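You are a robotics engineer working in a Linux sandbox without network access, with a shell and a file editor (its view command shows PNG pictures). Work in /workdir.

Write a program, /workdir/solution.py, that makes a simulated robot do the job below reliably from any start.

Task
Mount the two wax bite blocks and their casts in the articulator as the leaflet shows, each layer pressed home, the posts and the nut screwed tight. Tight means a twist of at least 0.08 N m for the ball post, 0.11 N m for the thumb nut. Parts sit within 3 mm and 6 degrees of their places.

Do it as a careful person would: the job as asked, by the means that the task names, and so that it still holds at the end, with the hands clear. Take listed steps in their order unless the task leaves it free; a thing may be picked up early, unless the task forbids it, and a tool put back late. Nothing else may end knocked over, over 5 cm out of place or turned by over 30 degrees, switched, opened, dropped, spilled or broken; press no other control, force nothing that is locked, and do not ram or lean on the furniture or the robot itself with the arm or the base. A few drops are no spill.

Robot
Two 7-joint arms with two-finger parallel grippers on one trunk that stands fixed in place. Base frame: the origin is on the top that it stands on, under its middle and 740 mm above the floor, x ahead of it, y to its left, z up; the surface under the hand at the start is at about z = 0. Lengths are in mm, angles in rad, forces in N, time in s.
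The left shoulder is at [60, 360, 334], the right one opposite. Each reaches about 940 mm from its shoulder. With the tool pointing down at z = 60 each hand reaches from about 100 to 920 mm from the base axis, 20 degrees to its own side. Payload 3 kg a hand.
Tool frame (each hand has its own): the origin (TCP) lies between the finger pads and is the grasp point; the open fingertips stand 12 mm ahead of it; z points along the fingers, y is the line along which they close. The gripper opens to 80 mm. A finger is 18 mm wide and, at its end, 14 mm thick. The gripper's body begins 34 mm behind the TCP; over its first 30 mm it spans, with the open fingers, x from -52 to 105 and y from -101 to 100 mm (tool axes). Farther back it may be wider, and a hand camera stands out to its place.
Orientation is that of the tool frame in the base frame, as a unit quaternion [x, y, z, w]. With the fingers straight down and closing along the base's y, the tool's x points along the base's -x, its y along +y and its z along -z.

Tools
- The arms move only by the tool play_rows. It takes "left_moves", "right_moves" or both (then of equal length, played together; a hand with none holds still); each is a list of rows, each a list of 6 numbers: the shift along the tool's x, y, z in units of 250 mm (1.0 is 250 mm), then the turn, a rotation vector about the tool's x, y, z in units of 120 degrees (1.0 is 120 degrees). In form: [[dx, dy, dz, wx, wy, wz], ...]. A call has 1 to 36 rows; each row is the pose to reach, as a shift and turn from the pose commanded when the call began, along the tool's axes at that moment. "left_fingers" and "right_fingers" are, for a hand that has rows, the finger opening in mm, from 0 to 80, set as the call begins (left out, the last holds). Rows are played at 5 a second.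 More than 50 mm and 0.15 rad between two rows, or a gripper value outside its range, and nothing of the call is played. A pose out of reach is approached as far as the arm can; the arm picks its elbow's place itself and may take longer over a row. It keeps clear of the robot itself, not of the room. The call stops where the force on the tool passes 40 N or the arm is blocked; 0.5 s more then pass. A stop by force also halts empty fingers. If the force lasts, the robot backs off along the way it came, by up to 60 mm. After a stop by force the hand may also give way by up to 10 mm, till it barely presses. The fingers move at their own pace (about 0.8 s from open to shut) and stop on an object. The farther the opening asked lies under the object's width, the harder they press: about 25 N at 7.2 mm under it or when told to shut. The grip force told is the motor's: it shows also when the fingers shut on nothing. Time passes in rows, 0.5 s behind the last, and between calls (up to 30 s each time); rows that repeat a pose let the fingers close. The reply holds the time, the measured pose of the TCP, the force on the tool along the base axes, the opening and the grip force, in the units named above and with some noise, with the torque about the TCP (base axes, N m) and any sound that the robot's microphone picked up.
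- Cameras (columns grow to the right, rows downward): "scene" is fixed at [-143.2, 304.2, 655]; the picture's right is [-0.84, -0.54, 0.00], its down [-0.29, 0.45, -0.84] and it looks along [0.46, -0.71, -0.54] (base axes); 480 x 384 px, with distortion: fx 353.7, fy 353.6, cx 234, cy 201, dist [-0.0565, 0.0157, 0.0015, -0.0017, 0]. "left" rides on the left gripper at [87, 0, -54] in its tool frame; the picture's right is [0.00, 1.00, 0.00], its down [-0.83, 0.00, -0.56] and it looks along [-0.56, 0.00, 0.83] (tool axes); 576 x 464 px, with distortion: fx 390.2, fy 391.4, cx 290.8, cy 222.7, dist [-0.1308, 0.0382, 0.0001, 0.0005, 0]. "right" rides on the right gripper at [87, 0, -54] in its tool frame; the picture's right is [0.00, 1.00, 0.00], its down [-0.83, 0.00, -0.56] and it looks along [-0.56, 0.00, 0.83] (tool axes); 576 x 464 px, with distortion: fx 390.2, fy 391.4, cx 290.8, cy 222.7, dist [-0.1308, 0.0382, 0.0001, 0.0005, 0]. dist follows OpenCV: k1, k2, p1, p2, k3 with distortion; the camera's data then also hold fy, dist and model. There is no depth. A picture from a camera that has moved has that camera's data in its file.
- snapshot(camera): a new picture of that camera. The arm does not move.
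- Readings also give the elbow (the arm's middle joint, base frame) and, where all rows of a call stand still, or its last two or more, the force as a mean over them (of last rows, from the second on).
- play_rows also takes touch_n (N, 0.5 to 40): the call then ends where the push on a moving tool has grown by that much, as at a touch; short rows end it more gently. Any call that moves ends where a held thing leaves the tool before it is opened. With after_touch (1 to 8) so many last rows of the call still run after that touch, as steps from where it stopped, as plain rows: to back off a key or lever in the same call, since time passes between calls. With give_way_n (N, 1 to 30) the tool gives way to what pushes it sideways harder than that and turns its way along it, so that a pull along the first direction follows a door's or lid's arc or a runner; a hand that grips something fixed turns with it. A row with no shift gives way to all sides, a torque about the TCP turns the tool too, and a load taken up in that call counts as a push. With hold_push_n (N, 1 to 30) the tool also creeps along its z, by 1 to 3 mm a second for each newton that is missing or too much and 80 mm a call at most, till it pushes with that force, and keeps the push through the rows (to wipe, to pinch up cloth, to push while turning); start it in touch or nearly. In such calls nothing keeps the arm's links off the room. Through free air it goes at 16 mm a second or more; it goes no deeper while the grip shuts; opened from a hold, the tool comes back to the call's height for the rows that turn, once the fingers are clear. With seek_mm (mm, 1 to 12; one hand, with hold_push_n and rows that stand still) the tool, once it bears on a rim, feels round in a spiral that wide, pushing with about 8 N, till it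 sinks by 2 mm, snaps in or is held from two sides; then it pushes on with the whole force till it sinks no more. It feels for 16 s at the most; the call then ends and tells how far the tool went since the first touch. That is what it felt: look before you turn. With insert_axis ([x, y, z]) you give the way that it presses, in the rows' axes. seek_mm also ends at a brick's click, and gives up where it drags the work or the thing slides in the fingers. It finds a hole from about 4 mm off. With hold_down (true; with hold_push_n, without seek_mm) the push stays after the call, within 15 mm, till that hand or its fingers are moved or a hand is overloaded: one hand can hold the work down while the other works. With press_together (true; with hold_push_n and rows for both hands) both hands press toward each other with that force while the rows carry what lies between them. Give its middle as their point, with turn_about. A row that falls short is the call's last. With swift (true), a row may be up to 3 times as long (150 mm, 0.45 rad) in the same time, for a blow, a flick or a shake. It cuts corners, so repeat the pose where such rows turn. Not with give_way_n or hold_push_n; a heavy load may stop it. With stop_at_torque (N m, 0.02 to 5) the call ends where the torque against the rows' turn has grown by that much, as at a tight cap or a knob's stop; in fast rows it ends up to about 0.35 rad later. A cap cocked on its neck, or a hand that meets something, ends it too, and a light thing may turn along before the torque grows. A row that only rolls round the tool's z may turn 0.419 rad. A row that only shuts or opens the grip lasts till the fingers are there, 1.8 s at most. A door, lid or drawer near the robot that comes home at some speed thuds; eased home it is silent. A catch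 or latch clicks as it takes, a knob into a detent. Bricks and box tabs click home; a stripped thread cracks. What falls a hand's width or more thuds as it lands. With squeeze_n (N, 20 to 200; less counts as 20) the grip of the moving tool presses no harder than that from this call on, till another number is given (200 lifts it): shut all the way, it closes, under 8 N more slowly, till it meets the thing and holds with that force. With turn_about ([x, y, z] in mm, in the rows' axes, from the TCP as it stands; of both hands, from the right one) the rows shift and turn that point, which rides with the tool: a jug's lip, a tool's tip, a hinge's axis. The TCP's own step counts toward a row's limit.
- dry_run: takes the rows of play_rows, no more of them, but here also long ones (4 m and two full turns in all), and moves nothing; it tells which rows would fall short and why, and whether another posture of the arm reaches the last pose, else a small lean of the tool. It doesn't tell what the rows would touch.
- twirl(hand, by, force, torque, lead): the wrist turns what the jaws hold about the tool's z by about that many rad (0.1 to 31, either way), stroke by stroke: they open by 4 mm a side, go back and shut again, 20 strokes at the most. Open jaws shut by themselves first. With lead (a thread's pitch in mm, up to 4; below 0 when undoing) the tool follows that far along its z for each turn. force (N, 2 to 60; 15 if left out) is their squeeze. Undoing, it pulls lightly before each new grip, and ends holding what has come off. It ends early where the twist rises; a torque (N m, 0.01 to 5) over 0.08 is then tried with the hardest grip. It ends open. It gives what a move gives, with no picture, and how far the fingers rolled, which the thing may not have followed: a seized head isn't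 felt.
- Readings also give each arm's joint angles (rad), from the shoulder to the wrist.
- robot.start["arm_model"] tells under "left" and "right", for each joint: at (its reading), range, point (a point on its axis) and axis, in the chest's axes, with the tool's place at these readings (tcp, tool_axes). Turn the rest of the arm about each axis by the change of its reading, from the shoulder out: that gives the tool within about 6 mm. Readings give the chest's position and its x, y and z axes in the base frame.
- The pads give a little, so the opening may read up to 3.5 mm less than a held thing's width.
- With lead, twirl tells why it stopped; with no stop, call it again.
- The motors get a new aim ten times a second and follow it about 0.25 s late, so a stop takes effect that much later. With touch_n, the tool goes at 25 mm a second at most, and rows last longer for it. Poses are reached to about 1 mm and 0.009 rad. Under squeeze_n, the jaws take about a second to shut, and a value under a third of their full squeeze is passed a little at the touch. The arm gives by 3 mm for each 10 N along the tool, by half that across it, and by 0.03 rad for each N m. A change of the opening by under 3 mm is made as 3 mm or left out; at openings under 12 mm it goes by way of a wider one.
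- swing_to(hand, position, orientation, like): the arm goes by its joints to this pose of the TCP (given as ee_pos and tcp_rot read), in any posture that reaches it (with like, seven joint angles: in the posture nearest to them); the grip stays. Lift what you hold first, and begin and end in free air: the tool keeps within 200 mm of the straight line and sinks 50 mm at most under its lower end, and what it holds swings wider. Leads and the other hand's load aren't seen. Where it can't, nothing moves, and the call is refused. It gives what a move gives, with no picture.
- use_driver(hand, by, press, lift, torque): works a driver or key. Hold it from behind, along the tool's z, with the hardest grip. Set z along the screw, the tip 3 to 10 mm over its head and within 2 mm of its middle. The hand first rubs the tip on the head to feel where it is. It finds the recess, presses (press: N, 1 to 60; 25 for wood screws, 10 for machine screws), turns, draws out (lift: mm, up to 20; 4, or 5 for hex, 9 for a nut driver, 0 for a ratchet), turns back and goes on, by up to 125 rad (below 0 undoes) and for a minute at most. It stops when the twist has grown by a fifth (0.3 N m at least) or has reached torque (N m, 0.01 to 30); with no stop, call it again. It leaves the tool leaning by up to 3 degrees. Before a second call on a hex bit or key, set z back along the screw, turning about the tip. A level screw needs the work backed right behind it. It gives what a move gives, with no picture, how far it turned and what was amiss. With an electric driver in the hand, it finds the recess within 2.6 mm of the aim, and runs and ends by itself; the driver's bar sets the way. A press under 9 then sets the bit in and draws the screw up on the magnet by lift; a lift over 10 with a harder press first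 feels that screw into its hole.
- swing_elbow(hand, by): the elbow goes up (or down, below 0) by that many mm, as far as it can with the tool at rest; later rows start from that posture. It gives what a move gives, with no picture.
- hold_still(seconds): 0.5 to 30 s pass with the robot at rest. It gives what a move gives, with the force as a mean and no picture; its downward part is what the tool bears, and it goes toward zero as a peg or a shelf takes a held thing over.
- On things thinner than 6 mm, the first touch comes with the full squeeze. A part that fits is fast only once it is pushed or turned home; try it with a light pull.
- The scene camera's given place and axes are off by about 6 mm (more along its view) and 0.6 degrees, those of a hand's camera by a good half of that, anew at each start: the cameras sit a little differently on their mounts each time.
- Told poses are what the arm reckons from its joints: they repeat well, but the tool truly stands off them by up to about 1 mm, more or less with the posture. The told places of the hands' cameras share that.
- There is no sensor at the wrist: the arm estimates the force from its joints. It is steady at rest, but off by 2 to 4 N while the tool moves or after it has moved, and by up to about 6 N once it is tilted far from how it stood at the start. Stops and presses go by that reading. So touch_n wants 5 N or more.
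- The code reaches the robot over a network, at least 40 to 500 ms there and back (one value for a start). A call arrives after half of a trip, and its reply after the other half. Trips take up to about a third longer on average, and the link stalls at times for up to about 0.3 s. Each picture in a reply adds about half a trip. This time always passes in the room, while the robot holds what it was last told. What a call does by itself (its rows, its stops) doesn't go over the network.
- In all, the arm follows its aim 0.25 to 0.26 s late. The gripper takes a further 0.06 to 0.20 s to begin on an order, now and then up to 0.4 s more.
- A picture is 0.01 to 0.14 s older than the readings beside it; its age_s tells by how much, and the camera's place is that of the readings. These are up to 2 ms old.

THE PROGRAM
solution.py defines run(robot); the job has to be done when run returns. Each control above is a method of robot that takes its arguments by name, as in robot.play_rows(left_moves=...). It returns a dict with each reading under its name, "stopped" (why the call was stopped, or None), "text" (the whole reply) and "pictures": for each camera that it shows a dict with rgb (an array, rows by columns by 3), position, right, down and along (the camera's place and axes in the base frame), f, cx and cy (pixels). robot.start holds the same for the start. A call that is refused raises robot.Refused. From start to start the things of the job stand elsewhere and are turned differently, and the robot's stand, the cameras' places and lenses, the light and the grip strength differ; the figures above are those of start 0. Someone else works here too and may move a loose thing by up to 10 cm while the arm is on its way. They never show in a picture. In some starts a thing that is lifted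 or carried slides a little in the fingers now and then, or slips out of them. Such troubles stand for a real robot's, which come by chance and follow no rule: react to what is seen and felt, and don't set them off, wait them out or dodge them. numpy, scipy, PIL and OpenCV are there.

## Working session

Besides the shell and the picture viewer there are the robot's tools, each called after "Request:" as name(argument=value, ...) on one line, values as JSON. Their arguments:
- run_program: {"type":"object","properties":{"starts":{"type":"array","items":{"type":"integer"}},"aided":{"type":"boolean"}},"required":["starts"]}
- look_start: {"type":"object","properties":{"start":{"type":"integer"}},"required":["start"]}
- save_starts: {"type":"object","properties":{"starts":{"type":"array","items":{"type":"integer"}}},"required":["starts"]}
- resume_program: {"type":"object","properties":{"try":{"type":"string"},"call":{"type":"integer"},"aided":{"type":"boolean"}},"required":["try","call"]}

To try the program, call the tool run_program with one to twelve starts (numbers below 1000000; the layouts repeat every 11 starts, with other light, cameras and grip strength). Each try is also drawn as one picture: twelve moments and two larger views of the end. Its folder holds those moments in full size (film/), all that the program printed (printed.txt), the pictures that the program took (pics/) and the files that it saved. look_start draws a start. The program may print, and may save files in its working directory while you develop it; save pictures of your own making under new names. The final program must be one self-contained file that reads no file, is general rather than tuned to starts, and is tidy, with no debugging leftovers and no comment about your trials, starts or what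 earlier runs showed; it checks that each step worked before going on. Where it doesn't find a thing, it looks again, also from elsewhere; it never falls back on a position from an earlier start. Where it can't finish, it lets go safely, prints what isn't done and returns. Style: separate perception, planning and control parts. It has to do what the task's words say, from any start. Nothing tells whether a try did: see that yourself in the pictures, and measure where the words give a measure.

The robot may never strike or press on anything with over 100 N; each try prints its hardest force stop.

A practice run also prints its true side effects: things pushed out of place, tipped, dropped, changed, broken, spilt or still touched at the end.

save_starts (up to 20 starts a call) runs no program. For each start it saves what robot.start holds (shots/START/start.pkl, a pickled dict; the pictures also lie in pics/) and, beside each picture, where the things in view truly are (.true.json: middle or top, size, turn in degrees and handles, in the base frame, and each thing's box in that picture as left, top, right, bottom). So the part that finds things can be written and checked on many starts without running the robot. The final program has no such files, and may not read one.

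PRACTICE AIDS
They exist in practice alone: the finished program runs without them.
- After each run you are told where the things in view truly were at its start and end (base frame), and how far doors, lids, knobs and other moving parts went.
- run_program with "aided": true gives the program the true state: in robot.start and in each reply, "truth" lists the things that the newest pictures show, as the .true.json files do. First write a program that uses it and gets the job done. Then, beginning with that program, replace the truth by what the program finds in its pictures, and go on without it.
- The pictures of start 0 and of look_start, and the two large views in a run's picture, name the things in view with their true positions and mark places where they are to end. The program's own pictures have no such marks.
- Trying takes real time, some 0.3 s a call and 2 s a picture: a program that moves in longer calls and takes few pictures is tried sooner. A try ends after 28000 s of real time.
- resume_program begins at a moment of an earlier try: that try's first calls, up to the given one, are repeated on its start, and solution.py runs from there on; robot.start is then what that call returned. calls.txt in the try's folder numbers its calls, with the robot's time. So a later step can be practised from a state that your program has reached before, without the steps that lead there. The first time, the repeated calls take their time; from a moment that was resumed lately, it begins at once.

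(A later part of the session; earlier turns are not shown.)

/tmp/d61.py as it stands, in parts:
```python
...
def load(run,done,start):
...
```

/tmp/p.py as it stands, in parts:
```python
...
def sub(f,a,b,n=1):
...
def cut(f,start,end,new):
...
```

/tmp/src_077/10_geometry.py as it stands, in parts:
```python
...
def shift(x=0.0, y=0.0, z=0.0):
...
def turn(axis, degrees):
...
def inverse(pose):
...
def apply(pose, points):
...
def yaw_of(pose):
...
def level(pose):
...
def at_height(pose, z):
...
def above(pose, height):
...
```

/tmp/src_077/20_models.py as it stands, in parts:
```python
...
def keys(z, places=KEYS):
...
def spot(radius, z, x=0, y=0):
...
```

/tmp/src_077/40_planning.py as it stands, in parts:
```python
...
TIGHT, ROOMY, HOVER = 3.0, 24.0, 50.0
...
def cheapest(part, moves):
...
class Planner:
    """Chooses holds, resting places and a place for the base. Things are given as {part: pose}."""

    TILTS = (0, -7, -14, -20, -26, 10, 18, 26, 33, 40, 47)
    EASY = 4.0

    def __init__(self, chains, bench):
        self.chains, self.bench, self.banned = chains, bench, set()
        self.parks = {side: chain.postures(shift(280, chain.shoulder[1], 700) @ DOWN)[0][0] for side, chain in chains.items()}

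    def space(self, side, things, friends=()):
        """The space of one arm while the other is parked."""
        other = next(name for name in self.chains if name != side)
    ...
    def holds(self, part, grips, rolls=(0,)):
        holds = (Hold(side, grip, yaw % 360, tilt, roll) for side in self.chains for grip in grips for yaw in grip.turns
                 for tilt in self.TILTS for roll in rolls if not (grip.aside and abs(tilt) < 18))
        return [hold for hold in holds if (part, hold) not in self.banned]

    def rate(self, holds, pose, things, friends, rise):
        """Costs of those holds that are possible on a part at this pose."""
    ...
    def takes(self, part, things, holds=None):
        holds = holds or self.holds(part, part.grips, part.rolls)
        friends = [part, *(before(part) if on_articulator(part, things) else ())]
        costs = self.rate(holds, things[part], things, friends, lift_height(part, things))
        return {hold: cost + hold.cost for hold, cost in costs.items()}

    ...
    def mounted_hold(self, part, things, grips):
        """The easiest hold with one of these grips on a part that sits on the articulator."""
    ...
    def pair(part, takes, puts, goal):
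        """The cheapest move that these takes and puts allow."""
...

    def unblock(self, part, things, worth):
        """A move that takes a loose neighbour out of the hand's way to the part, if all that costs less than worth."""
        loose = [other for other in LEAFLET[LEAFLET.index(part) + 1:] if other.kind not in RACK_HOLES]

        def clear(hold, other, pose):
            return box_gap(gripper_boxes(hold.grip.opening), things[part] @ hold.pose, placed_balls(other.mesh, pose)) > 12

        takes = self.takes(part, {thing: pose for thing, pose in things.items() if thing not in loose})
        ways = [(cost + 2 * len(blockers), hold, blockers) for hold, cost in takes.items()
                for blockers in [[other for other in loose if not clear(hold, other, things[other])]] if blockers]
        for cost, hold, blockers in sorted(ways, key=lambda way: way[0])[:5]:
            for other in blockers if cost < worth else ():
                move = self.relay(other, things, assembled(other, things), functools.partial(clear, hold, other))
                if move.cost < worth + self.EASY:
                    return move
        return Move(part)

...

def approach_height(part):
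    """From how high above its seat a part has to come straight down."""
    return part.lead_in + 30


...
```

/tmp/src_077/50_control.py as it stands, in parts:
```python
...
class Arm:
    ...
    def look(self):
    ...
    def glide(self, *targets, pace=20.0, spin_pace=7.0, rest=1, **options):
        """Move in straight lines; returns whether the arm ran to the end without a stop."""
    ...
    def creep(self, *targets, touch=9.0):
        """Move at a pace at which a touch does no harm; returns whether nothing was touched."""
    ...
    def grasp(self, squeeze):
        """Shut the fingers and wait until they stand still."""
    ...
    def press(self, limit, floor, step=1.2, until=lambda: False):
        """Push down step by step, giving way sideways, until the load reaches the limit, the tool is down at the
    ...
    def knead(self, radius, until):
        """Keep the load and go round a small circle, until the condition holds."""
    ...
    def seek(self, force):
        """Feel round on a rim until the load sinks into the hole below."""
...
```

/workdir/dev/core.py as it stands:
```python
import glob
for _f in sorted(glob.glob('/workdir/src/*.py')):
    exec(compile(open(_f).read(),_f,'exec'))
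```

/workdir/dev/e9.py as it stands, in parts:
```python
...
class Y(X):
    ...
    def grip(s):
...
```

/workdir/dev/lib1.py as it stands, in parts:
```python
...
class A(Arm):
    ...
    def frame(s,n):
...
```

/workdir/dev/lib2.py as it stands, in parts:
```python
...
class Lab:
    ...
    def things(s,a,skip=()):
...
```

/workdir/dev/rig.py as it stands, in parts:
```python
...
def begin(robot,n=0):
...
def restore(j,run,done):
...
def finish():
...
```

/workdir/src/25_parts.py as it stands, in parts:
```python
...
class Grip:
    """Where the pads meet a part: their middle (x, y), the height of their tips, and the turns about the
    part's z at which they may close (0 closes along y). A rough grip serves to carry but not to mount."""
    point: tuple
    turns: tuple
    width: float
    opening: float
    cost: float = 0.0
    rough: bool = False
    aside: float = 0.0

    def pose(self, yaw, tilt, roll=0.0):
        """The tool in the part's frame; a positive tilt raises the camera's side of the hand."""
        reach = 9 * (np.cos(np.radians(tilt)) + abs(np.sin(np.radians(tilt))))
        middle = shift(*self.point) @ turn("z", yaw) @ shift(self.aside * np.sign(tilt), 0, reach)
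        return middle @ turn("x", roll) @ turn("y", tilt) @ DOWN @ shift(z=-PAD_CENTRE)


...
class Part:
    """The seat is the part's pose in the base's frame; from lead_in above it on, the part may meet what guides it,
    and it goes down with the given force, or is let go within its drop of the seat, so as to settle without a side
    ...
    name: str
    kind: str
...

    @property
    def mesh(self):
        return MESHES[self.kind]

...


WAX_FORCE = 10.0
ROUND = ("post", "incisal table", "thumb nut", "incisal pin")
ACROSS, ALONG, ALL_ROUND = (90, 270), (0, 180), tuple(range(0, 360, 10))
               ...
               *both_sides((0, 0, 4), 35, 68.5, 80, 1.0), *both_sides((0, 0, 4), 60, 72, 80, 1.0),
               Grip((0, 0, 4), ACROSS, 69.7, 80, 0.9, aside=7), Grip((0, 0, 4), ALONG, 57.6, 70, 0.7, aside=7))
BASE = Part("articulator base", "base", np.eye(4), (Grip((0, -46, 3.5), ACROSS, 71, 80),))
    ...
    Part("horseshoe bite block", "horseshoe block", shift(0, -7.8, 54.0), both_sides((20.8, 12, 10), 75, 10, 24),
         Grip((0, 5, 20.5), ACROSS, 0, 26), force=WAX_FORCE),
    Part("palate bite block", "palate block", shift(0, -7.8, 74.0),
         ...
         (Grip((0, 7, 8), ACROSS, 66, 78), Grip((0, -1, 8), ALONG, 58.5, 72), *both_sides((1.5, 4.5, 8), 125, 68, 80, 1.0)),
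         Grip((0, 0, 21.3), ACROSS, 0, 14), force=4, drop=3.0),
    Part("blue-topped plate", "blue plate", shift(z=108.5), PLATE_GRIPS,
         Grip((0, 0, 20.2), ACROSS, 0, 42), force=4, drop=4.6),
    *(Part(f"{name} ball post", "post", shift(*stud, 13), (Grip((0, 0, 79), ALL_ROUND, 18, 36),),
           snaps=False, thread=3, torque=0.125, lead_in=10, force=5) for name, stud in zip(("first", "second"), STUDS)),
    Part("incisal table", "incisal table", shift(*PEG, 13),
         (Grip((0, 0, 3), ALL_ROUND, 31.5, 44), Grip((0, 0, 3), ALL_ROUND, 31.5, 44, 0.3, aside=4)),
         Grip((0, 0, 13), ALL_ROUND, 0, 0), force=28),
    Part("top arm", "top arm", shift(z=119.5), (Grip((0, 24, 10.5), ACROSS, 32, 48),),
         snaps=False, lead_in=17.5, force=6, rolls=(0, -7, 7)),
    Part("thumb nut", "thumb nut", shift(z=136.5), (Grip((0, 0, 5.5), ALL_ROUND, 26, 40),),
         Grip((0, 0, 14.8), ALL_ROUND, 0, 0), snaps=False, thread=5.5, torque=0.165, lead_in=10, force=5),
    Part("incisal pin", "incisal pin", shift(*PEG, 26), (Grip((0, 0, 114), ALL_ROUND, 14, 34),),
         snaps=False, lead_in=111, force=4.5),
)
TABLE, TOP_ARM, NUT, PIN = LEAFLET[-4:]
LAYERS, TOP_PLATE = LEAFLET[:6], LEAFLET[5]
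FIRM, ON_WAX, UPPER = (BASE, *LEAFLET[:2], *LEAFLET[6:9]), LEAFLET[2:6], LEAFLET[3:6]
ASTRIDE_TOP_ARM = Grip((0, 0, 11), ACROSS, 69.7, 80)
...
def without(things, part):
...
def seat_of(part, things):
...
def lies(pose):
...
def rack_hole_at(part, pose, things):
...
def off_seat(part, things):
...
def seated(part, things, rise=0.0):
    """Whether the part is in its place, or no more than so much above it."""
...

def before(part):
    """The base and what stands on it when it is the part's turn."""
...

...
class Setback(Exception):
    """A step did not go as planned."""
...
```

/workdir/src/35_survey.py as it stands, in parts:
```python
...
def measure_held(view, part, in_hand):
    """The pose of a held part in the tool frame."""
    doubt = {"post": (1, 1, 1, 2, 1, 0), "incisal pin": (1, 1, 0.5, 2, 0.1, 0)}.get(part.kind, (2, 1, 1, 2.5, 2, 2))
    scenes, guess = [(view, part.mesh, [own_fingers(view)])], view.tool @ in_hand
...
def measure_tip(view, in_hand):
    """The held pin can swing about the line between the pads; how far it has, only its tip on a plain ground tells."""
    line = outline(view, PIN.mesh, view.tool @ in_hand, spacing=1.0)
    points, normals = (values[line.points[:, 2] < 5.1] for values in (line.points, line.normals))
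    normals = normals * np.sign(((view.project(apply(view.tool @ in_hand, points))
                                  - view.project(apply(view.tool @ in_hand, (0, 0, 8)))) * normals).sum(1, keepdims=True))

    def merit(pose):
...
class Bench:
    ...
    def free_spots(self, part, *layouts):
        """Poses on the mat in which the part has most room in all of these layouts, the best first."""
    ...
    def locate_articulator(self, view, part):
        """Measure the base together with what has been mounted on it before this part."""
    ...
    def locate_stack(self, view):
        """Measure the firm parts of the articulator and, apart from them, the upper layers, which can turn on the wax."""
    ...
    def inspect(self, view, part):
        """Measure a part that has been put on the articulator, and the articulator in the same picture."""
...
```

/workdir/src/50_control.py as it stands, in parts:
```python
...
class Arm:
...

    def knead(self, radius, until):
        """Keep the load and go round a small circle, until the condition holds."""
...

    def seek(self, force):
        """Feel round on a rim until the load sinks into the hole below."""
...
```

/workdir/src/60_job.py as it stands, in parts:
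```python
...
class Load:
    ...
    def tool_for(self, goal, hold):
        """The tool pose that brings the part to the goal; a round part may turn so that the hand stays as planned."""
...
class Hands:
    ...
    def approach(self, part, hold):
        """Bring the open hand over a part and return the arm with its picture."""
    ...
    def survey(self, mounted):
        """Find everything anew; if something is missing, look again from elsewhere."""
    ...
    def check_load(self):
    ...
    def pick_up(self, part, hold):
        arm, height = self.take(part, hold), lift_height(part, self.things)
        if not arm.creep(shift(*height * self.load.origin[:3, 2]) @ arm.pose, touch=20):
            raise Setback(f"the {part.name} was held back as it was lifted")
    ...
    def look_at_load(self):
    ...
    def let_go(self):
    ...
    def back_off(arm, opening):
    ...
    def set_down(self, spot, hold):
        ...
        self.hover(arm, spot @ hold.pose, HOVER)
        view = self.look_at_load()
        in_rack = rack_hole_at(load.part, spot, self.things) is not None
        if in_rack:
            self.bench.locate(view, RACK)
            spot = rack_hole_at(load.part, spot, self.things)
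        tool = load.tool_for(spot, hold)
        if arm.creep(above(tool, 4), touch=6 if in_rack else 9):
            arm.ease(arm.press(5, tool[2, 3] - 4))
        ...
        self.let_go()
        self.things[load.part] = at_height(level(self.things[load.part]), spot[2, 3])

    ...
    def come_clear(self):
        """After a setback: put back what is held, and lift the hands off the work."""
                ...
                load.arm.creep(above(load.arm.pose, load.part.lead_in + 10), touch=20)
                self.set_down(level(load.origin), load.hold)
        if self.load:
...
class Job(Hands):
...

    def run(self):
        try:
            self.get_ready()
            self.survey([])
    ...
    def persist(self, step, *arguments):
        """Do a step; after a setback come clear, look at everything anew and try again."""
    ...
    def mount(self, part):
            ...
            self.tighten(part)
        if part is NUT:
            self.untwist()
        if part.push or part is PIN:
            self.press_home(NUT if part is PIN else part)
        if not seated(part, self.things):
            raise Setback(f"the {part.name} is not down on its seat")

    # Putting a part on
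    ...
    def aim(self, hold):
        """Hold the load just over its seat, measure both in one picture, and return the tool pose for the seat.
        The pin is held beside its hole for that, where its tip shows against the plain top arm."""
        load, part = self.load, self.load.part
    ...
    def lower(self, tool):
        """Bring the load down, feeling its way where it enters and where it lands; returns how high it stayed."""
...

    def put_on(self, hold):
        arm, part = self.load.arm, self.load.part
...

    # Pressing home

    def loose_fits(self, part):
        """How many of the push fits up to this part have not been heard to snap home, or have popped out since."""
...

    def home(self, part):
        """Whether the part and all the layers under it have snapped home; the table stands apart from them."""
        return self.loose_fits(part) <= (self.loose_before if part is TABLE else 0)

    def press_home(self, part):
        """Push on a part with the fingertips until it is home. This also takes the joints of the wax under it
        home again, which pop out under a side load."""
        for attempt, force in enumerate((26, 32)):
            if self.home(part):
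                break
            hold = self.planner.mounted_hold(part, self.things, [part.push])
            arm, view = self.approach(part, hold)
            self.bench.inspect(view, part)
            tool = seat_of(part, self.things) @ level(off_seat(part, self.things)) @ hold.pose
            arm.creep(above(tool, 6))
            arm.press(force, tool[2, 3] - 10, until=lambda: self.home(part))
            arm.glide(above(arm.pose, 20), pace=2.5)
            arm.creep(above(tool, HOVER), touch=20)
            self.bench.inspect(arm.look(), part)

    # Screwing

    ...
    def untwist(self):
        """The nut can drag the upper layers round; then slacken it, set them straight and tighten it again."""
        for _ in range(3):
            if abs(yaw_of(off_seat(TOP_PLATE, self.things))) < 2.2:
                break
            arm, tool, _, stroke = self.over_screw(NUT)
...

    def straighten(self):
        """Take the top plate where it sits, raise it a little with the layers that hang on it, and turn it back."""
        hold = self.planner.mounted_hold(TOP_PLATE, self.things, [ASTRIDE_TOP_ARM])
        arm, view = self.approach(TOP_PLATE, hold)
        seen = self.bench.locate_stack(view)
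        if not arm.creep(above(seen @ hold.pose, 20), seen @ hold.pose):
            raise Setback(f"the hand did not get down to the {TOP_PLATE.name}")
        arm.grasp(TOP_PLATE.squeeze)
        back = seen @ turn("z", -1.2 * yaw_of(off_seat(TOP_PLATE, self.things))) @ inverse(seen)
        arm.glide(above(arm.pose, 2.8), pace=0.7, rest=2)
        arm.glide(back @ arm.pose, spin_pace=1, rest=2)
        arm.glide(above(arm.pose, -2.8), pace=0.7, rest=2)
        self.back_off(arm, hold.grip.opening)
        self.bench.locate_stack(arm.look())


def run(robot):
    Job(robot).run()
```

```bash
cd /workdir; cat > /tmp/e.py <<'E'
import sys; sys.path.insert(0,'/tmp')
from p import *
f='25_parts.py'
sub(f,'''    part's z at which they may close (0 closes along y). A rough grip serves to carry but not to mount."""''',
'''    part's z at which they may close (0 closes along y). A rough grip serves to carry but not to mount. A tilted hand
    may hold the pads so far aside, towards itself."""''')
sub(f,'''    aside: float = 0.0

    def pose''','''    aside: float = 0.0
    tilts: tuple = (0, -7, -14, -20, -26, 10, 18, 26, 33, 40, 47)

    def pose''')
cut(f,'''    """The seat is the part's pose''','    @property\n    def mesh','''    """The seat is the part's pose in the base's frame. From lead_in above it on, the part may meet what guides it,
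    for which it has to be within its play; from caught above it on, it is safe to let go. It is lowered with the
    given force, or let go within its drop of the seat, where it settles without a side load on the wax under it.
    Then it snaps home, is screwed down its thread up to a torque, or just rests. The push is where the fingertips
    can press on it, with one of its presses after the other."""
    name: str
    kind: str
    seat: np.ndarray
    grips: tuple
    push: Grip = None
    presses: tuple = (28, 34)
    snaps: bool = True
    thread: float = 0.0
    torque: float = 0.0
    lead_in: float = 6.0
    play: float = 0.0
    caught: float = 4.0
    force: float = 20.0
    drop: float = 0.0
    squeeze: float = 200.0
    rolls: tuple = (0,)

''')
sub(f,'WAX_FORCE = 10.0\n','WAX_FORCE, WAX_PRESSES, NUT_PRESSES = 10.0, (12,), (15, 15, 18, 15, 20, 15, 22, 18, 28, 18)\nFOR_LYING = (-44, -50, -57, 64, 71)\n')
sub(f,'ACROSS, 0, 26), force=WAX_FORCE','ACROSS, 0, 26), WAX_PRESSES, force=WAX_FORCE',2)
sub(f,'ACROSS, 0, 14), force=4, drop=3.0)','ACROSS, 0, 14), WAX_PRESSES, force=4, drop=3.0)')
sub(f,'ACROSS, 0, 42), force=4, drop=4.6)','ACROSS, 0, 42), (28,), caught=5.1, force=4, drop=4.6)')
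cut(f,'    *(Part(f"{name} ball post"','    Part("incisal table"','''    *(Part(f"{name} ball post", "post", shift(*stud, 13),
           (Grip((0, 0, 79), ALL_ROUND, 18, 36), Grip((0, 0, 72), ALL_ROUND, 18, 36, 1.0, aside=3.5, tilts=FOR_LYING)),
           snaps=False, thread=3, torque=0.125, lead_in=10, play=1.8, caught=7.5, force=5)
      for name, stud in zip(("first", "second"), STUDS)),
''')
sub(f,'ALL_ROUND, 31.5, 44, 0.3, aside=4))','ALL_ROUND, 31.5, 44, 0.3, aside=4, tilts=STEEP))')
sub(f,'''               Grip((0, 0, 4), ACROSS, 69.7, 80, 0.9, aside=7), Grip((0, 0, 4), ALONG, 57.6, 70, 0.7, aside=7))''',
'''               Grip((0, 0, 4), ACROSS, 69.7, 80, 0.9, aside=7, tilts=STEEP),
               Grip((0, 0, 4), ALONG, 57.6, 70, 0.7, aside=7, tilts=STEEP))''')
sub(f,'FOR_LYING = (-44, -50, -57, 64, 71)','STEEP, FOR_LYING = (-20, -26, 18, 26, 33, 40, 47), (-44, -50, -57, 64, 71)')
sub(f,'snaps=False, lead_in=17.5, force=6','snaps=False, lead_in=17.5, play=2.0, force=6')
sub(f,'''ALL_ROUND, 0, 0), snaps=False, thread=5.5, torque=0.165, lead_in=10, force=5),''','''ALL_ROUND, 0, 0), NUT_PRESSES,
         snaps=False, thread=5.5, torque=0.165, lead_in=10, play=1.8, caught=8.1, force=5),''')
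cut(f,'    Part("incisal pin"',')\nTABLE, TOP_ARM','''    Part("incisal pin", "incisal pin", shift(*PEG, 26),
         (Grip((0, 0, 114), ALL_ROUND, 14, 34), Grip((0, 0, 109), ALL_ROUND, 14, 34, 1.0, aside=5.5, tilts=FOR_LYING)),
         snaps=False, lead_in=111, play=3.5, caught=86, force=4.5),
''')
sub(f,'''def before(part):''','''def askew(things):
    """Whether the upper layers have slid or turned on the wax."""
    off = off_seat(TOP_PLATE, things)
    return np.hypot(*off[:2, 3]) > 1.6 or abs(yaw_of(off)) > 2.2


def before(part):''')
f='40_planning.py'
sub(f,'''    TILTS = (0, -7, -14, -20, -26, 10, 18, 26, 33, 40, 47)
''','')
sub(f,'for tilt in self.TILTS for roll in rolls if not (grip.aside and abs(tilt) < 18))','for tilt in grip.tilts for roll in rolls)')
sub(f,'''        friends = [part, *(before(part) if on''','''        if lies(things[part]):
            holds = [hold for hold in holds if abs((things[part] @ hold.pose)[2, 1]) < 0.08]
        friends = [part, *(before(part) if on''')
sub(f,'''    def unblock(self''','''    def resting_place(self, part, origin, hold, things):
        """Where and how to put a part back: where it was taken, but a post on the mat, as its hole is a close fit."""
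        if lies(origin):
            return origin, hold
        spots = self.bench.free_spots(part, things)[:4] if part.kind == "post" else ()
        holds, others = [replace(hold, yaw=yaw) for yaw in range(0, 360, 30)], without(things, part)
        move = cheapest(part, (self.pair(part, {hold: 0}, self.rate(holds, spot, others, (), HOVER), spot) for spot in spots))
        return (move.goal, move.put) if move.put else (level(origin), hold)

    def unblock(self''')
sub(f,'''def approach_height(part):''','''def hops(tool, play):
    """The tool pose, and others in a honeycomb round it; first those along the camera's view, which is measured worst."""
    across = np.degrees(np.arctan2(tool[1, 1], tool[0, 1]))
    rings = ((1, (90, 270, 30, 210, 150, 330)), (1.73, range(0, 360, 60)), (2, (90, 270))) if play else ()
    return [tool, *(shift(*apply(turn("z", across + yaw), (reach * play, 0, 0))) @ tool for reach, yaws in rings for yaw in yaws)]


def approach_height(part):''')
f='35_survey.py'
sub(f,'''    points, normals = (values[line.points[:, 2] < 5.1] for values in (line.points, line.normals))
''','''    points, normals = (values[line.points[:, 2] < 5.1] for values in (line.points, line.normals))
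    if len(points) < 6:
        return in_hand
''')
sub(f,'"post": (1, 1, 1, 2, 1, 0), "incisal pin": (1, 1, 0.5, 2, 0.1, 0)}','"post": (1, 1, 1, 2, 1, 0), "incisal pin": (1, 1, 0.5, 2, 0.1, 0)}')
cut('50_control.py','    def knead(','    def seek(','')
f='60_job.py'
sub(f,'''        if not arm.creep(shift(*height * self.load.origin[:3, 2]) @ arm.pose, touch=20):''','''        up = np.array([0, 0, 1]) if lies(self.load.origin) else self.load.origin[:3, 2]
        if not arm.creep(shift(*height * up) @ arm.pose, touch=20):''')
sub(f,'''            spot = rack_hole_at(load.part, spot, self.things)
''','''            spot = rack_hole_at(load.part, spot, self.things)
            load.in_hand = measure_tip(view, load.in_hand) if load.part is PIN else load.in_hand
''')
sub(f,'''        self.things[load.part] = at_height(level(self.things[load.part]), spot[2, 3])''','''        self.things[load.part] = spot''')
sub(f,'self.set_down(level(load.origin), load.hold)','self.set_down(*self.planner.resting_place(load.part, load.origin, load.hold, self.things))')
cut(f,'        if part is NUT:\n            self.untwist()','        if not seated(part, self.things):','''        if part is NUT:
            self.untwist()
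        if part.push or part is PIN:
            self.press_home(NUT if part is PIN else part)
        if part is TOP_PLATE:
            self.straighten()
''')
sub(f,'''        view = self.look_at_load()
        self.bench.locate_articulator(view, part)
        seat = seat_of(part, self.things)
        if part is PIN:
''','''        view = self.look_at_load()
        if part is PIN and hold.tilt in FOR_LYING:
            return load.tool_for(seat_of(part, self.things), hold)
        self.bench.locate_articulator(view, part)
        seat = seat_of(part, self.things)
        if part is PIN:
''')
sub(f,'''The pin is held beside its hole for that, where its tip shows against the plain top arm."""''','''The pin is held beside its hole for that, where its tip shows against the plain top arm; in the hold for a
        fallen pin neither of them is in view."""''')
cut(f,'    def put_on(self','    # Pressing home','''    def feel_down(self, tool):
        """Lower the load, and where it lands on a rim, try again close by; returns whether it is safe to let go.
        A screw has also caught where it sinks clearly deeper than beside."""
        arm, part, heights = self.load.arm, self.load.part, []
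        for place in hops(tool, part.play):
            heights.append(self.lower(place))
            self.check_load()
            caught = max(part.caught, max(heights) - 1.5 if part.thread else 0)
            if heights[-1] < caught or (part.snaps and self.home(part)):
                return True
            arm.creep(above(arm.pose, part.lead_in + 5 - heights[-1]), touch=20)
            if heights[0] < caught:
                return self.lower(tool) < caught
        return False

    def put_on(self, hold):
        arm, part = self.load.arm, self.load.part
        if not any(self.feel_down(self.aim(hold)) for _ in range(2)):
            raise Setback(f"the {part.name} does not go down onto its seat")
        self.let_go()
        self.bench.inspect(arm.look(), part)

''')
cut(f,'    def home(self','    # Screwing','''    def home(self, part):
        """Whether the part has snapped home with no layer popping out; under the nut all of them have to be home."""
        return self.loose_fits(part) <= (0 if part is NUT else self.loose_before)

    def press_home(self, part):
        """Push on a part with the fingertips until it is home. The wax pops out of its joints under a side load, and
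        goes home again once the nut holds the layers in line and is pushed."""
        for force in part.presses:
            if self.home(part):
                break
            hold = self.planner.mounted_hold(part, self.things, [part.push])
            arm, view = self.approach(part, hold)
            self.bench.inspect(view, part)
            tool = seat_of(part, self.things) @ level(off_seat(part, self.things)) @ hold.pose
            arm.creep(above(tool, 6))
            arm.press(force, tool[2, 3] - 10, until=lambda: self.home(part))
            arm.glide(above(arm.pose, 20), pace=2.5)
            arm.creep(above(tool, HOVER), touch=20)
            self.bench.inspect(arm.look(), part)

''')
sub(f,'''            if abs(yaw_of(off_seat(TOP_PLATE, self.things))) < 2.2:
                break''','''            if not askew(self.things):
                break''')
cut(f,'    def straighten(self','\n\ndef run(','''    def straighten(self):
        """While the top plate sits askew: raise it a little with the layers that hang on it, and move it back."""
        for _ in range(3):
            if not askew(self.things):
                break
            hold = self.planner.mounted_hold(TOP_PLATE, self.things, [ASTRIDE_TOP_ARM])
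            arm, view = self.approach(TOP_PLATE, hold)
            seen = self.bench.locate_stack(view)
            if not askew(self.things):
                break
            if not arm.creep(above(seen @ hold.pose, 20), seen @ hold.pose):
                raise Setback(f"the hand did not get down to the {TOP_PLATE.name}")
            arm.grasp(TOP_PLATE.squeeze)
            goal = seat_of(TOP_PLATE, self.things) @ turn("z", -0.2 * yaw_of(off_seat(TOP_PLATE, self.things)))
            arm.glide(above(arm.pose, 2.8), pace=0.7, rest=2)
            arm.glide(at_height(goal, seen[2, 3]) @ inverse(seen) @ arm.pose, pace=0.7, spin_pace=1, rest=2)
            arm.glide(above(arm.pose, -2.8), pace=0.7, rest=2)
            self.back_off(arm, hold.grip.opening)
            self.bench.locate_stack(arm.look())
''')
E
python3 /tmp/e.py; python3 -c "
import sys; sys.path.insert(0,'dev'); import core; print('ok')"; sed -n '/def lower/,/return height/p' src/60_job.py; sleep 240; cat /tmp/ev2.txt
```

```text
ok
    def lower(self, tool):
        """Bring the load down, feeling its way where it enters and where it lands; returns how high it stayed."""
        arm, part, floor = self.load.arm, self.load.part, tool[2, 3]
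        arm.arrive(above(tool, part.lead_in + 5), pace=5)
        arm.creep(above(tool, part.lead_in), touch=6)
        for _ in range(4):
            last = arm.pose[2, 3] < floor + 14
            load = arm.press(part.force, floor + (part.drop or -3) if last else arm.pose[2, 3] - 9, 0.7 if part in ON_WAX else 1.2,
                             lambda: part.snaps and self.home(part))
            if last or load[2] >= part.force:
                break
            if not arm.glide(at_height(arm.pose, floor + 4), pace=2.5, touch_n=7):
                arm.glide(above(arm.pose, 3), rest=2)
        height = arm.pose[2, 3] - floor
        arm.ease(load)
        return height
```

```bash
cd /workdir; sleep 100; cat /tmp/ev2.txt; ls runs/043_start59/*.pkl runs/043_start54/*.pkl | tr '\n' ' '; sed -n '352,356p' runs/043_start59/calls.txt; sed -n '758,761p' runs/043_start54/calls.txt; sed -n '270,274p' runs/073_start60/calls.txt; python3 -c "
import pickle; s=pickle.load(open('runs/043_start59/state7.pkl','rb')); print(s.keys(), s['sounds'])"
cat > solution.py <<'E'
import sys; sys.path.insert(0,'/workdir/dev')
from rig import *
import rig
CASES={'60':('073_start60',6,8),'59':('043_start59',7,8),'54':('043_start54',11,12)}
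def run(robot):
    run,done,end=CASES[os.getcwd().split('start')[-1].split('_')[0]]
    j=begin(robot); restore(j,run,done)
    try:
        j.come_clear(); j.survey(j.mounted)
        for part in LEAFLET[done:end]:
            j.persist(j.mount,part); j.mounted.append(part); j.loose_before=j.loose_fits(part)
    except Exception: traceback.print_exc(file=OUT); print(traceback.format_exc()[-400:])
    finally: finish()
E
```

```text
runs/043_start54/log.pkl runs/043_start54/state1.pkl runs/043_start54/state10.pkl runs/043_start54/state11.pkl runs/043_start54/state2.pkl runs/043_start54/state3.pkl runs/043_start54/state4.pkl runs/043_start54/state5.pkl runs/043_start54/state6.pkl runs/043_start54/state7.pkl runs/043_start54/state8.pkl runs/043_start54/state9.pkl runs/043_start59/log.pkl runs/043_start59/state1.pkl runs/043_start59/state2.pkl runs/043_start59/state3.pkl runs/043_start59/state4.pkl runs/043_start59/state5.pkl runs/043_start59/state6.pkl runs/043_start59/state7.pkl 352 744.6 s play_rows
353 747.6 s play_rows
354 750.5 s play_rows
355 753.3 s swing_to
356 755.3 s swing_to
758 1923.5 s swing_to
759 1926.0 s play_rows
760 1930.0 s swing_to
761 1930.3 s snapshot
270 481.7 s play_rows
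271 484.9 s play_rows
272 486.9 s play_rows
273 490.7 s swing_to
274 491.0 s snapshot
dict_keys(['n', 'things', 'fix', 'bare', 'arms', 'sounds', 'off']) ['snap', 'snap', 'snap', 'snap', 'snap', 'pop', 'snap', 'snap']
```

```bash
sleep 60; cat /tmp/ev2.txt; pgrep -f ev2.py | wc -l
```

```text
3
```

Request:
resume_program(try="073_start60", call=270, aided=true)

```text
start 60: the program ran to its end; ended at 1068 s after 181 calls; force stops 0; side effects: none; picture: runs/079_start60/film.png
truly, at the start (base frame, mm): articulator base middle [303.0, -149.0, 12.0], turned -89.0 degrees; articulator top arm middle [475.0, -162.0, 9.0], turned 0.0 degrees; incisal pin middle [372.0, -380.0, 69.0], turned -92.0 degrees; white-topped mounting plate middle [158.0, -69.0, 13.0], turned -94.0 degrees; horseshoe master cast middle [329.0, -21.0, 14.0], turned -93.0 degrees; horseshoe bite block middle [475.0, -29.0, 10.0], turned -77.0 degrees; palate bite block middle [164.0, -193.0, 10.0], turned -66.0 degrees; keyed master cast middle [314.0, -291.0, 13.0], turned -85.0 degrees; blue-topped mounting plate middle [464.0, -320.0, 19.0], turned -90.0 degrees; ball post middle [265.0, -376.0, 64.0], turned 88.0 degrees; ball post middle [320.0, -378.0, 64.0], turned 88.0 degrees; incisal table middle [373.0, 49.0, 7.0], turned 89.0 degrees; thumb nut middle [322.0, 63.0, 8.0], turned 86.0 degrees; orange towel middle [251.0, -583.0, 18.0], its own corners [[272.0, -569.0, 3.0], [321.0, -685.0, 12.0], [185.0, -613.0, 6.0], [235.0, -440.0, 3.0]], 34% lying open; bite leaflet middle [642.0, -160.0, 133.0], turned -90.0 degrees; post holder middle [320.0, -378.0, 17.0], turned -92.0 degrees
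truly, at the end (base frame, mm): articulator base middle [303.0, -149.0, 12.0], turned -89.0 degrees; articulator top arm middle [475.0, -162.0, 9.0], turned 0.0 degrees; incisal pin middle [369.0, -380.0, 69.0], turned -92.0 degrees; white-topped mounting plate middle [308.0, -149.0, 26.0], turned -89.0 degrees; horseshoe master cast middle [307.0, -149.0, 47.0], turned -89.0 degrees; horseshoe bite block middle [303.0, -150.0, 64.0], turned -89.0 degrees; palate bite block middle [302.0, -150.0, 84.0], turned -90.0 degrees; keyed master cast middle [308.0, -150.0, 100.0], turned -89.0 degrees; blue-topped mounting plate middle [309.0, -150.0, 127.0], turned -89.0 degrees; ball post middle [224.0, -311.0, 9.0], turned 143.0 degrees; ball post middle [373.0, -198.0, 71.0], turned -156.0 degrees; incisal table middle [373.0, 49.0, 7.0], turned 89.0 degrees; thumb nut middle [322.0, 63.0, 8.0], turned 86.0 degrees; orange towel middle [251.0, -583.0, 18.0], its own corners [[272.0, -569.0, 3.0], [321.0, -685.0, 12.0], [185.0, -613.0, 6.0], [235.0, -440.0, 3.0]], 34% lying open; post holder middle [320.0, -378.0, 17.0], turned -92.0 degrees
Trying again: there is no room to take the second ball post and put it on.
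Trying again: there is no room to take the second ball post and put it on.
Trying again: there is no room to take the second ball post and put it on.
Trying again: there is no room to take the second ball post and put it on.
Trying again: there is no room to take the second ball post and put it on.
Trying again: there is no room to take the second ball post and put it on.
Trying again: there is no room to take the second ball post and put it on.
part]),'loose',j.loose_fits(part))
                            ~~~~~~^^^^^^^^
  File "/workdir/src/60_job.py", line 268, in mount
    self.put_on(self.bring(part))
                ~~~~~~~~~~^^^^^^
  File "/workdir/src/60_job.py", line 297, in bring
    raise Setback(f"there is no room to take the {part.name} and put it on")
core.Setback: there is no room to take the second ball post and put it on

1068s 8 snaps 2 pops 0 thuds whip 0,-0,-0 y0 | horc 0,-0,-0 y0 | horb 1,1,-1 y0 | palb 1,-0,-0 y-1 | keyc 1,1,-0 y0 | blup 1,1,-1 y0 | posp 0,0,-0 | posp 100,0,-0 | inct -197,136,-13 | topa 14,167,-120 y89 | thun -212,18,-136 | incp 232,125,-21 t7
```

```bash
cd /workdir; cat /tmp/ev2.txt; grep -v 'fit \|twirl' runs/079_start60/trace.txt | cut -c1-200 | head -40; sed -n 1,3p runs/079_start60/calls.txt; python3 - <<'E'
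import pickle
L=pickle.load(open('/workdir/runs/079_start60/log.pkl','rb'))
last=None
for l in L:
    p=[(t['centre'],t['yaw']) for t in l['truth'] or [] if t['name']=='ball post' and t['tilt']>60]
    if p and p!=last: print(l['n'],p); last=p
E
```

```text
[216 0s] come_clear
[217 484s] survey (white-topped plate, horseshoe cast, horseshoe bite block, palate bite block, keyed cast, blue-topped plate)
[231 507s] ===== first ball post
[231 507s] towards_mounting first ball post . -> <first ball post 0.4 l w18 y280 t-14 r0 > l w18 y210 t-14 r0 @[ 372.  -197.9   13.7  -88.9    0.1]>
[231 507s] take first ball post l w18 y280 t-14 r0
[239 545s]    grasp w=16.8 f=45.1
[244 560s] put_on l w18 y210 t-14 r0
[257 578s]    press over floor 11.8:-1(1) 10.6:-0(1) 9.4:-1(1) 8.1:-0(2) 6.7:-0(2) 6.7:3(1) 6.7:5(1)
[258 580s] lower [ 372.5 -196.9  105.1  117.   166.4] -> 3.71
[261 585s] inspect first ball post [  0.1   0.1   3.6 -69.9   0.1]
[261 585s] tighten first ball post
[261 585s] turning first ball post . -> (l w18 y280 t0 r0, 80)
[266 592s] inspect first ball post [-0.3  0.3  3.6  0.   0.1]
[295 754s]    ! fingers rolled: 0.384 | strokes: 2 | stopped: the twist at the wrist rose to the torque asked for
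[298 759s] inspect first ball post [-0.   0.3  1.2  0.   0.2]
[298 759s] TRUE whip 0,-0,-0 y0 | horc 0,-0,-0 y0 | horb 1,1,-1 y0 | palb 1,-0,-0 y-1 | keyc 1,1,-0 y0 | blup 1,1,-1 y0 | posp 0,0,-0 loose 0
[298 759s] ===== second ball post
[298 759s] towards_mounting second ball post . -> <second ball post inf - > - @None>
[298 759s] SETBACK there is no room to take the second ball post and put it on
[298 759s] come_clear
[299 774s] survey (white-topped plate, horseshoe cast, horseshoe bite block, palate bite block, keyed cast, blue-topped plate, first ball post)
[313 796s] ===== second ball post
[313 796s] towards_mounting second ball post . -> <second ball post inf - > - @None>
[313 796s] SETBACK there is no room to take the second ball post and put it on
[313 796s] come_clear
[313 796s] survey (white-topped plate, horseshoe cast, horseshoe bite block, palate bite block, keyed cast, blue-topped plate, first ball post)
[327 840s] ===== second ball post
[327 840s] towards_mounting second ball post . -> <second ball post inf - > - @None>
[327 840s] SETBACK there is no room to take the second ball post and put it on
[327 840s] come_clear
[327 840s] survey (white-topped plate, horseshoe cast, horseshoe bite block, palate bite block, keyed cast, blue-topped plate, first ball post)
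[341 886s] ===== second ball post
[341 886s] towards_mounting second ball post . -> <second ball post inf - > - @None>
[341 886s] SETBACK there is no room to take the second ball post and put it on
[341 886s] come_clear
[341 886s] survey (white-topped plate, horseshoe cast, horseshoe bite block, palate bite block, keyed cast, blue-topped plate, first ball post)
[355 931s] ===== second ball post
[355 931s] towards_mounting second ball post . -> <second ball post inf - > - @None>
[355 931s] SETBACK there is no room to take the second ball post and put it on
[355 931s] come_clear
1 1.3 s play_rows
2 4.3 s swing_to
3 6.7 s play_rows
220 [([224.0, -311.0, 9.0], 143.0)]
```

```bash
cd /workdir; pgrep -af ev2.py; cat /tmp/ev2.txt | tail -30; wc src/*.py; cat solution.py; cat dev/rig.py; cat dev/stub.py
```

```text
   198    809   6846 src/10_geometry.py
   102    767   5720 src/20_models.py
   178   1071   7931 src/25_parts.py
   197   1243  10065 src/30_vision.py
   119    786   6526 src/33_detect.py
   240   1709  14022 src/35_survey.py
   441   2927  24646 src/40_planning.py
   133    653   6581 src/50_control.py
   450   2067  20609 src/60_job.py
  2058  12032 102946 total
import sys; sys.path.insert(0,'/workdir/dev')
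from rig import *
import rig
CASES={'60':('073_start60',6,8),'59':('043_start59',7,8),'54':('043_start54',11,12)}
def run(robot):
    run,done,end=CASES[os.getcwd().split('start')[-1].split('_')[0]]
    j=begin(robot); restore(j,run,done)
    try:
        j.come_clear(); j.survey(j.mounted)
        for part in LEAFLET[done:end]:
            j.persist(j.mount,part); j.mounted.append(part); j.loose_before=j.loose_fits(part)
    except Exception: traceback.print_exc(file=OUT); print(traceback.format_exc()[-400:])
    finally: finish()
"""Development harness: traces the job into trace.txt, logs pictures and fits, prints a short summary."""
import sys,time,pickle,os,re,traceback,glob,shutil; sys.path.insert(0,'/workdir/dev')
import core
from lib2 import *
np.set_printoptions(precision=1,suppress=True,linewidth=220)
LOG=[]; R=None; OUT=open('trace.txt','w',buffering=1); J=None
def say(*a): print(f'[{R.n} {R.now:.0f}s]',*a,file=OUT)
def fmt(h): return f'{h.side[0]} w{h.grip.width:.0f}{"a" if h.grip.aside else ""} y{h.yaw:.0f} t{h.tilt} r{h.roll:.0f}' if h else '-'
def show(x):
    if isinstance(x,Part): return x.name
    if isinstance(x,Hold): return fmt(x)
    if isinstance(x,Arm): return x.side
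    if isinstance(x,Move): return f'<{x.part.name} {x.cost:.1f} {fmt(x.take)} > {fmt(x.put)} @{show(x.goal)}>'
    if isinstance(x,np.ndarray): return str(np.r_[x[:3,3],yaw_of(x),lean_of(x)]) if x.shape==(4,4) else str(x)
    if isinstance(x,(tuple,list)): return '('+', '.join(map(show,x))+')'
    if isinstance(x,float): return f'{x:.2f}'
    if isinstance(x,(View,dict,Overview)) or callable(x): return '.'
    return str(x)[:60]
def trace(cls,*names,after=False):
    for n in names:
        def wrap_(f,n=n):
            def g(self,*a,**k):
                if not after: say(n,*map(show,a))
                o=f(self,*a,**k)
                if after and o is not None: say(n,*map(show,a),'->',show(o))
                return o
            return g
        if hasattr(cls,n): setattr(cls,n,wrap_(getattr(cls,n)))
def watch_fit(name):
    f0=getattr(core,name)
    def fit(scenes,pose,doubt,frame=None,**k):
        f=f0(scenes,pose,doubt,frame,**k); who=sys._getframe(1).f_code.co_name; fr=pose if frame is None else frame
        if who in('<genexpr>','fit','fit_widening'): return f
        say(f'     fit {who} s={f.support:.2f} n={f.count} d={xyzr(inverse(fr)@f.pose@inverse(pose)@fr)}')
        if LOG: LOG[-1]['fits'].append((who,scenes[0][1].lofts,pose,f.pose,f.support,[(m.lofts,p) for m,p in scenes[0][2][:2]]))
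        return f
    setattr(core,name,fit)
watch_fit('fit_edges'); watch_fit('fit_widening')
class Rig(Spy):
    def __init__(s,r,n=0): super().__init__(r); s.n=n; s.now=0
    def __getattr__(s,name):
        f=getattr(s.r,name)
        def g(**k):
            s.n+=1
            try: o=f(**k)
            except s.Refused as e: say(f'   ! refused {name}:',e); raise
            s.take(o); s.last=o; s.now=o.get('time') or s.now
            if name=='dry_run' and 'fall short' in o['text']: say('   ! dry',o['text'][:300])
            e=extra(o['text']) if name not in('snapshot','dry_run') else ' '.join(name+' '+h for h in re.findall('heard:.*',o['text']))
            if e.strip() and not(name=='twirl' and 'stopped' not in e and 'heard' not in e): say('   !',e[:200])
            return o
        return g
_look=Arm.look
def look(a):
    v=_look(a); LOG.append(dict(pic=R.last['pictures'][a.side],cor=a.correction,w=a.opening,truth=R.last.get('truth'),side=a.side,n=R.n,fits=[])); return v
Arm.look=look
_press=Arm.press
def press_(a,limit,floor,*r,**k):
    F0=a.force; g=a.glide; rows=[]
    def glide(*x,**y):
        o=g(*x,**y); rows.append(f'{a.pose[2,3]-floor:.1f}:{(a.force-F0)[2]:.0f}({np.linalg.norm((a.force-F0)[:2]):.0f})'); return o
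    a.glide=glide
    try: o=_press(a,limit,floor,*r,**k)
    finally: del a.glide
    say('   press over floor',' '.join(rows)); return o
Arm.press=press_
_grasp=Arm.grasp
def grasp(a,sq): _grasp(a,sq); say(f'   grasp w={a.opening} f={R.last[a.side+"_grasp_force"]}')
Arm.grasp=grasp
_init=Setback.__init__
def init(s,*a): _init(s,*a); say('SETBACK',*a)
Setback.__init__=init
def truth_line(parts):
    if 'base' not in R.T: return ''
    B=inverse(tpose(R.T['base'])); o=[]
    for p in parts:
        ts=[t for t in (R.__dict__.get('posts',[]) if p.kind=='post' else [R.T.get(p.kind)]) if t]
        if not ts: continue
        d,t=min(((inverse(p.seat)@B@tpose(dict(t,yaw=t.get('yaw',0))),t) for t in ts),key=lambda x:np.linalg.norm(x[0][:3,3]))
        o.append(f"{p.kind[:3]+p.kind.split()[-1][0]} {d[0,3]:.0f},{d[1,3]:.0f},{d[2,3]:.0f}"+('' if p.round else f' y{yaw_of(d):.0f}')+(f" t{t.get('tilt')}" if t.get('tilt') else ''))
    return ' | '.join(o)
_mount=Job.mount
def mount(j,part):
    say('=====',part.name); _mount(j,part); say('TRUE',truth_line([*j.mounted,part]),'loose',j.loose_fits(part))
    pickle.dump(dict(n=R.n,things={k.name:v for k,v in j.things.items()},fix=j.bench.fixtures,bare=j.bench.bare,arms={k:(a.correction,a.mat) for k,a in j.arms.items()},sounds=j.sounds,off=j.loose_fits(part)),open(f'state{len(j.mounted)+1}.pkl','wb'))
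Job.mount=mount
trace(Hands,'take','set_down','survey','come_clear'); trace(Job,'put_on','tighten','press_home','straighten')
trace(Planner,'towards_mounting','towards_room','turning','mounted_hold',after=True); trace(Job,'lower',after=True)
_inspect=Bench.inspect
def inspect(b,view,part):
    o=_inspect(b,view,part); say('inspect',part.name,show(off_seat(part,b.things))); return o
Bench.inspect=inspect
def begin(robot,n=0):
    global R,J
    R=Rig(robot,n); J=Job(R); return J
def restore(j,run,done):
    s=pickle.load(open(f'/workdir/runs/{run}/state{done}.pkl','rb')); R.n=s['n']
    j.things.update({p:s['things'][p.name] for p in(BASE,RACK,*LEAFLET)}); j.bench.fixtures,j.bench.bare=s['fix'],s['bare']; j.mounted+=LEAFLET[:done]; j.sounds+=s['sounds']; j.loose_before=s['off']
    for k,a in j.arms.items(): a.correction,a.mat=s['arms'][k]
def finish():
    pickle.dump(LOG,open('log.pkl','wb')); print(f'{R.now:.0f}s',J.sounds.count('snap'),'snaps',J.sounds.count('pop'),'pops',J.sounds.count('thud'),'thuds',truth_line(LEAFLET))
def run(robot):
    j=begin(robot)
    try: j.run()
    except Exception: traceback.print_exc(file=OUT); print(traceback.format_exc()[-400:])
    finally: finish()
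_stack=Bench.locate_stack
def stack(b,view):
    o=_stack(b,view); say('stack',show(off_seat(TOP_PLATE,b.things)),'TRUE',truth_line(LEAFLET[2:6]+(TOP_ARM,))); return o
Bench.locate_stack=stack
def resume(robot,run,done,extra=lambda j:None):
    j=begin(robot); restore(j,run,done); extra(j)
    try:
        for part in LEAFLET[done:]:
            j.persist(j.mount,part); j.mounted.append(part); j.loose_before=j.loose_fits(part)
    except Exception: traceback.print_exc(file=OUT); print(traceback.format_exc()[-400:])
    finally: finish()
import sys; sys.path.insert(0,'/workdir/dev')
from rig import run
```

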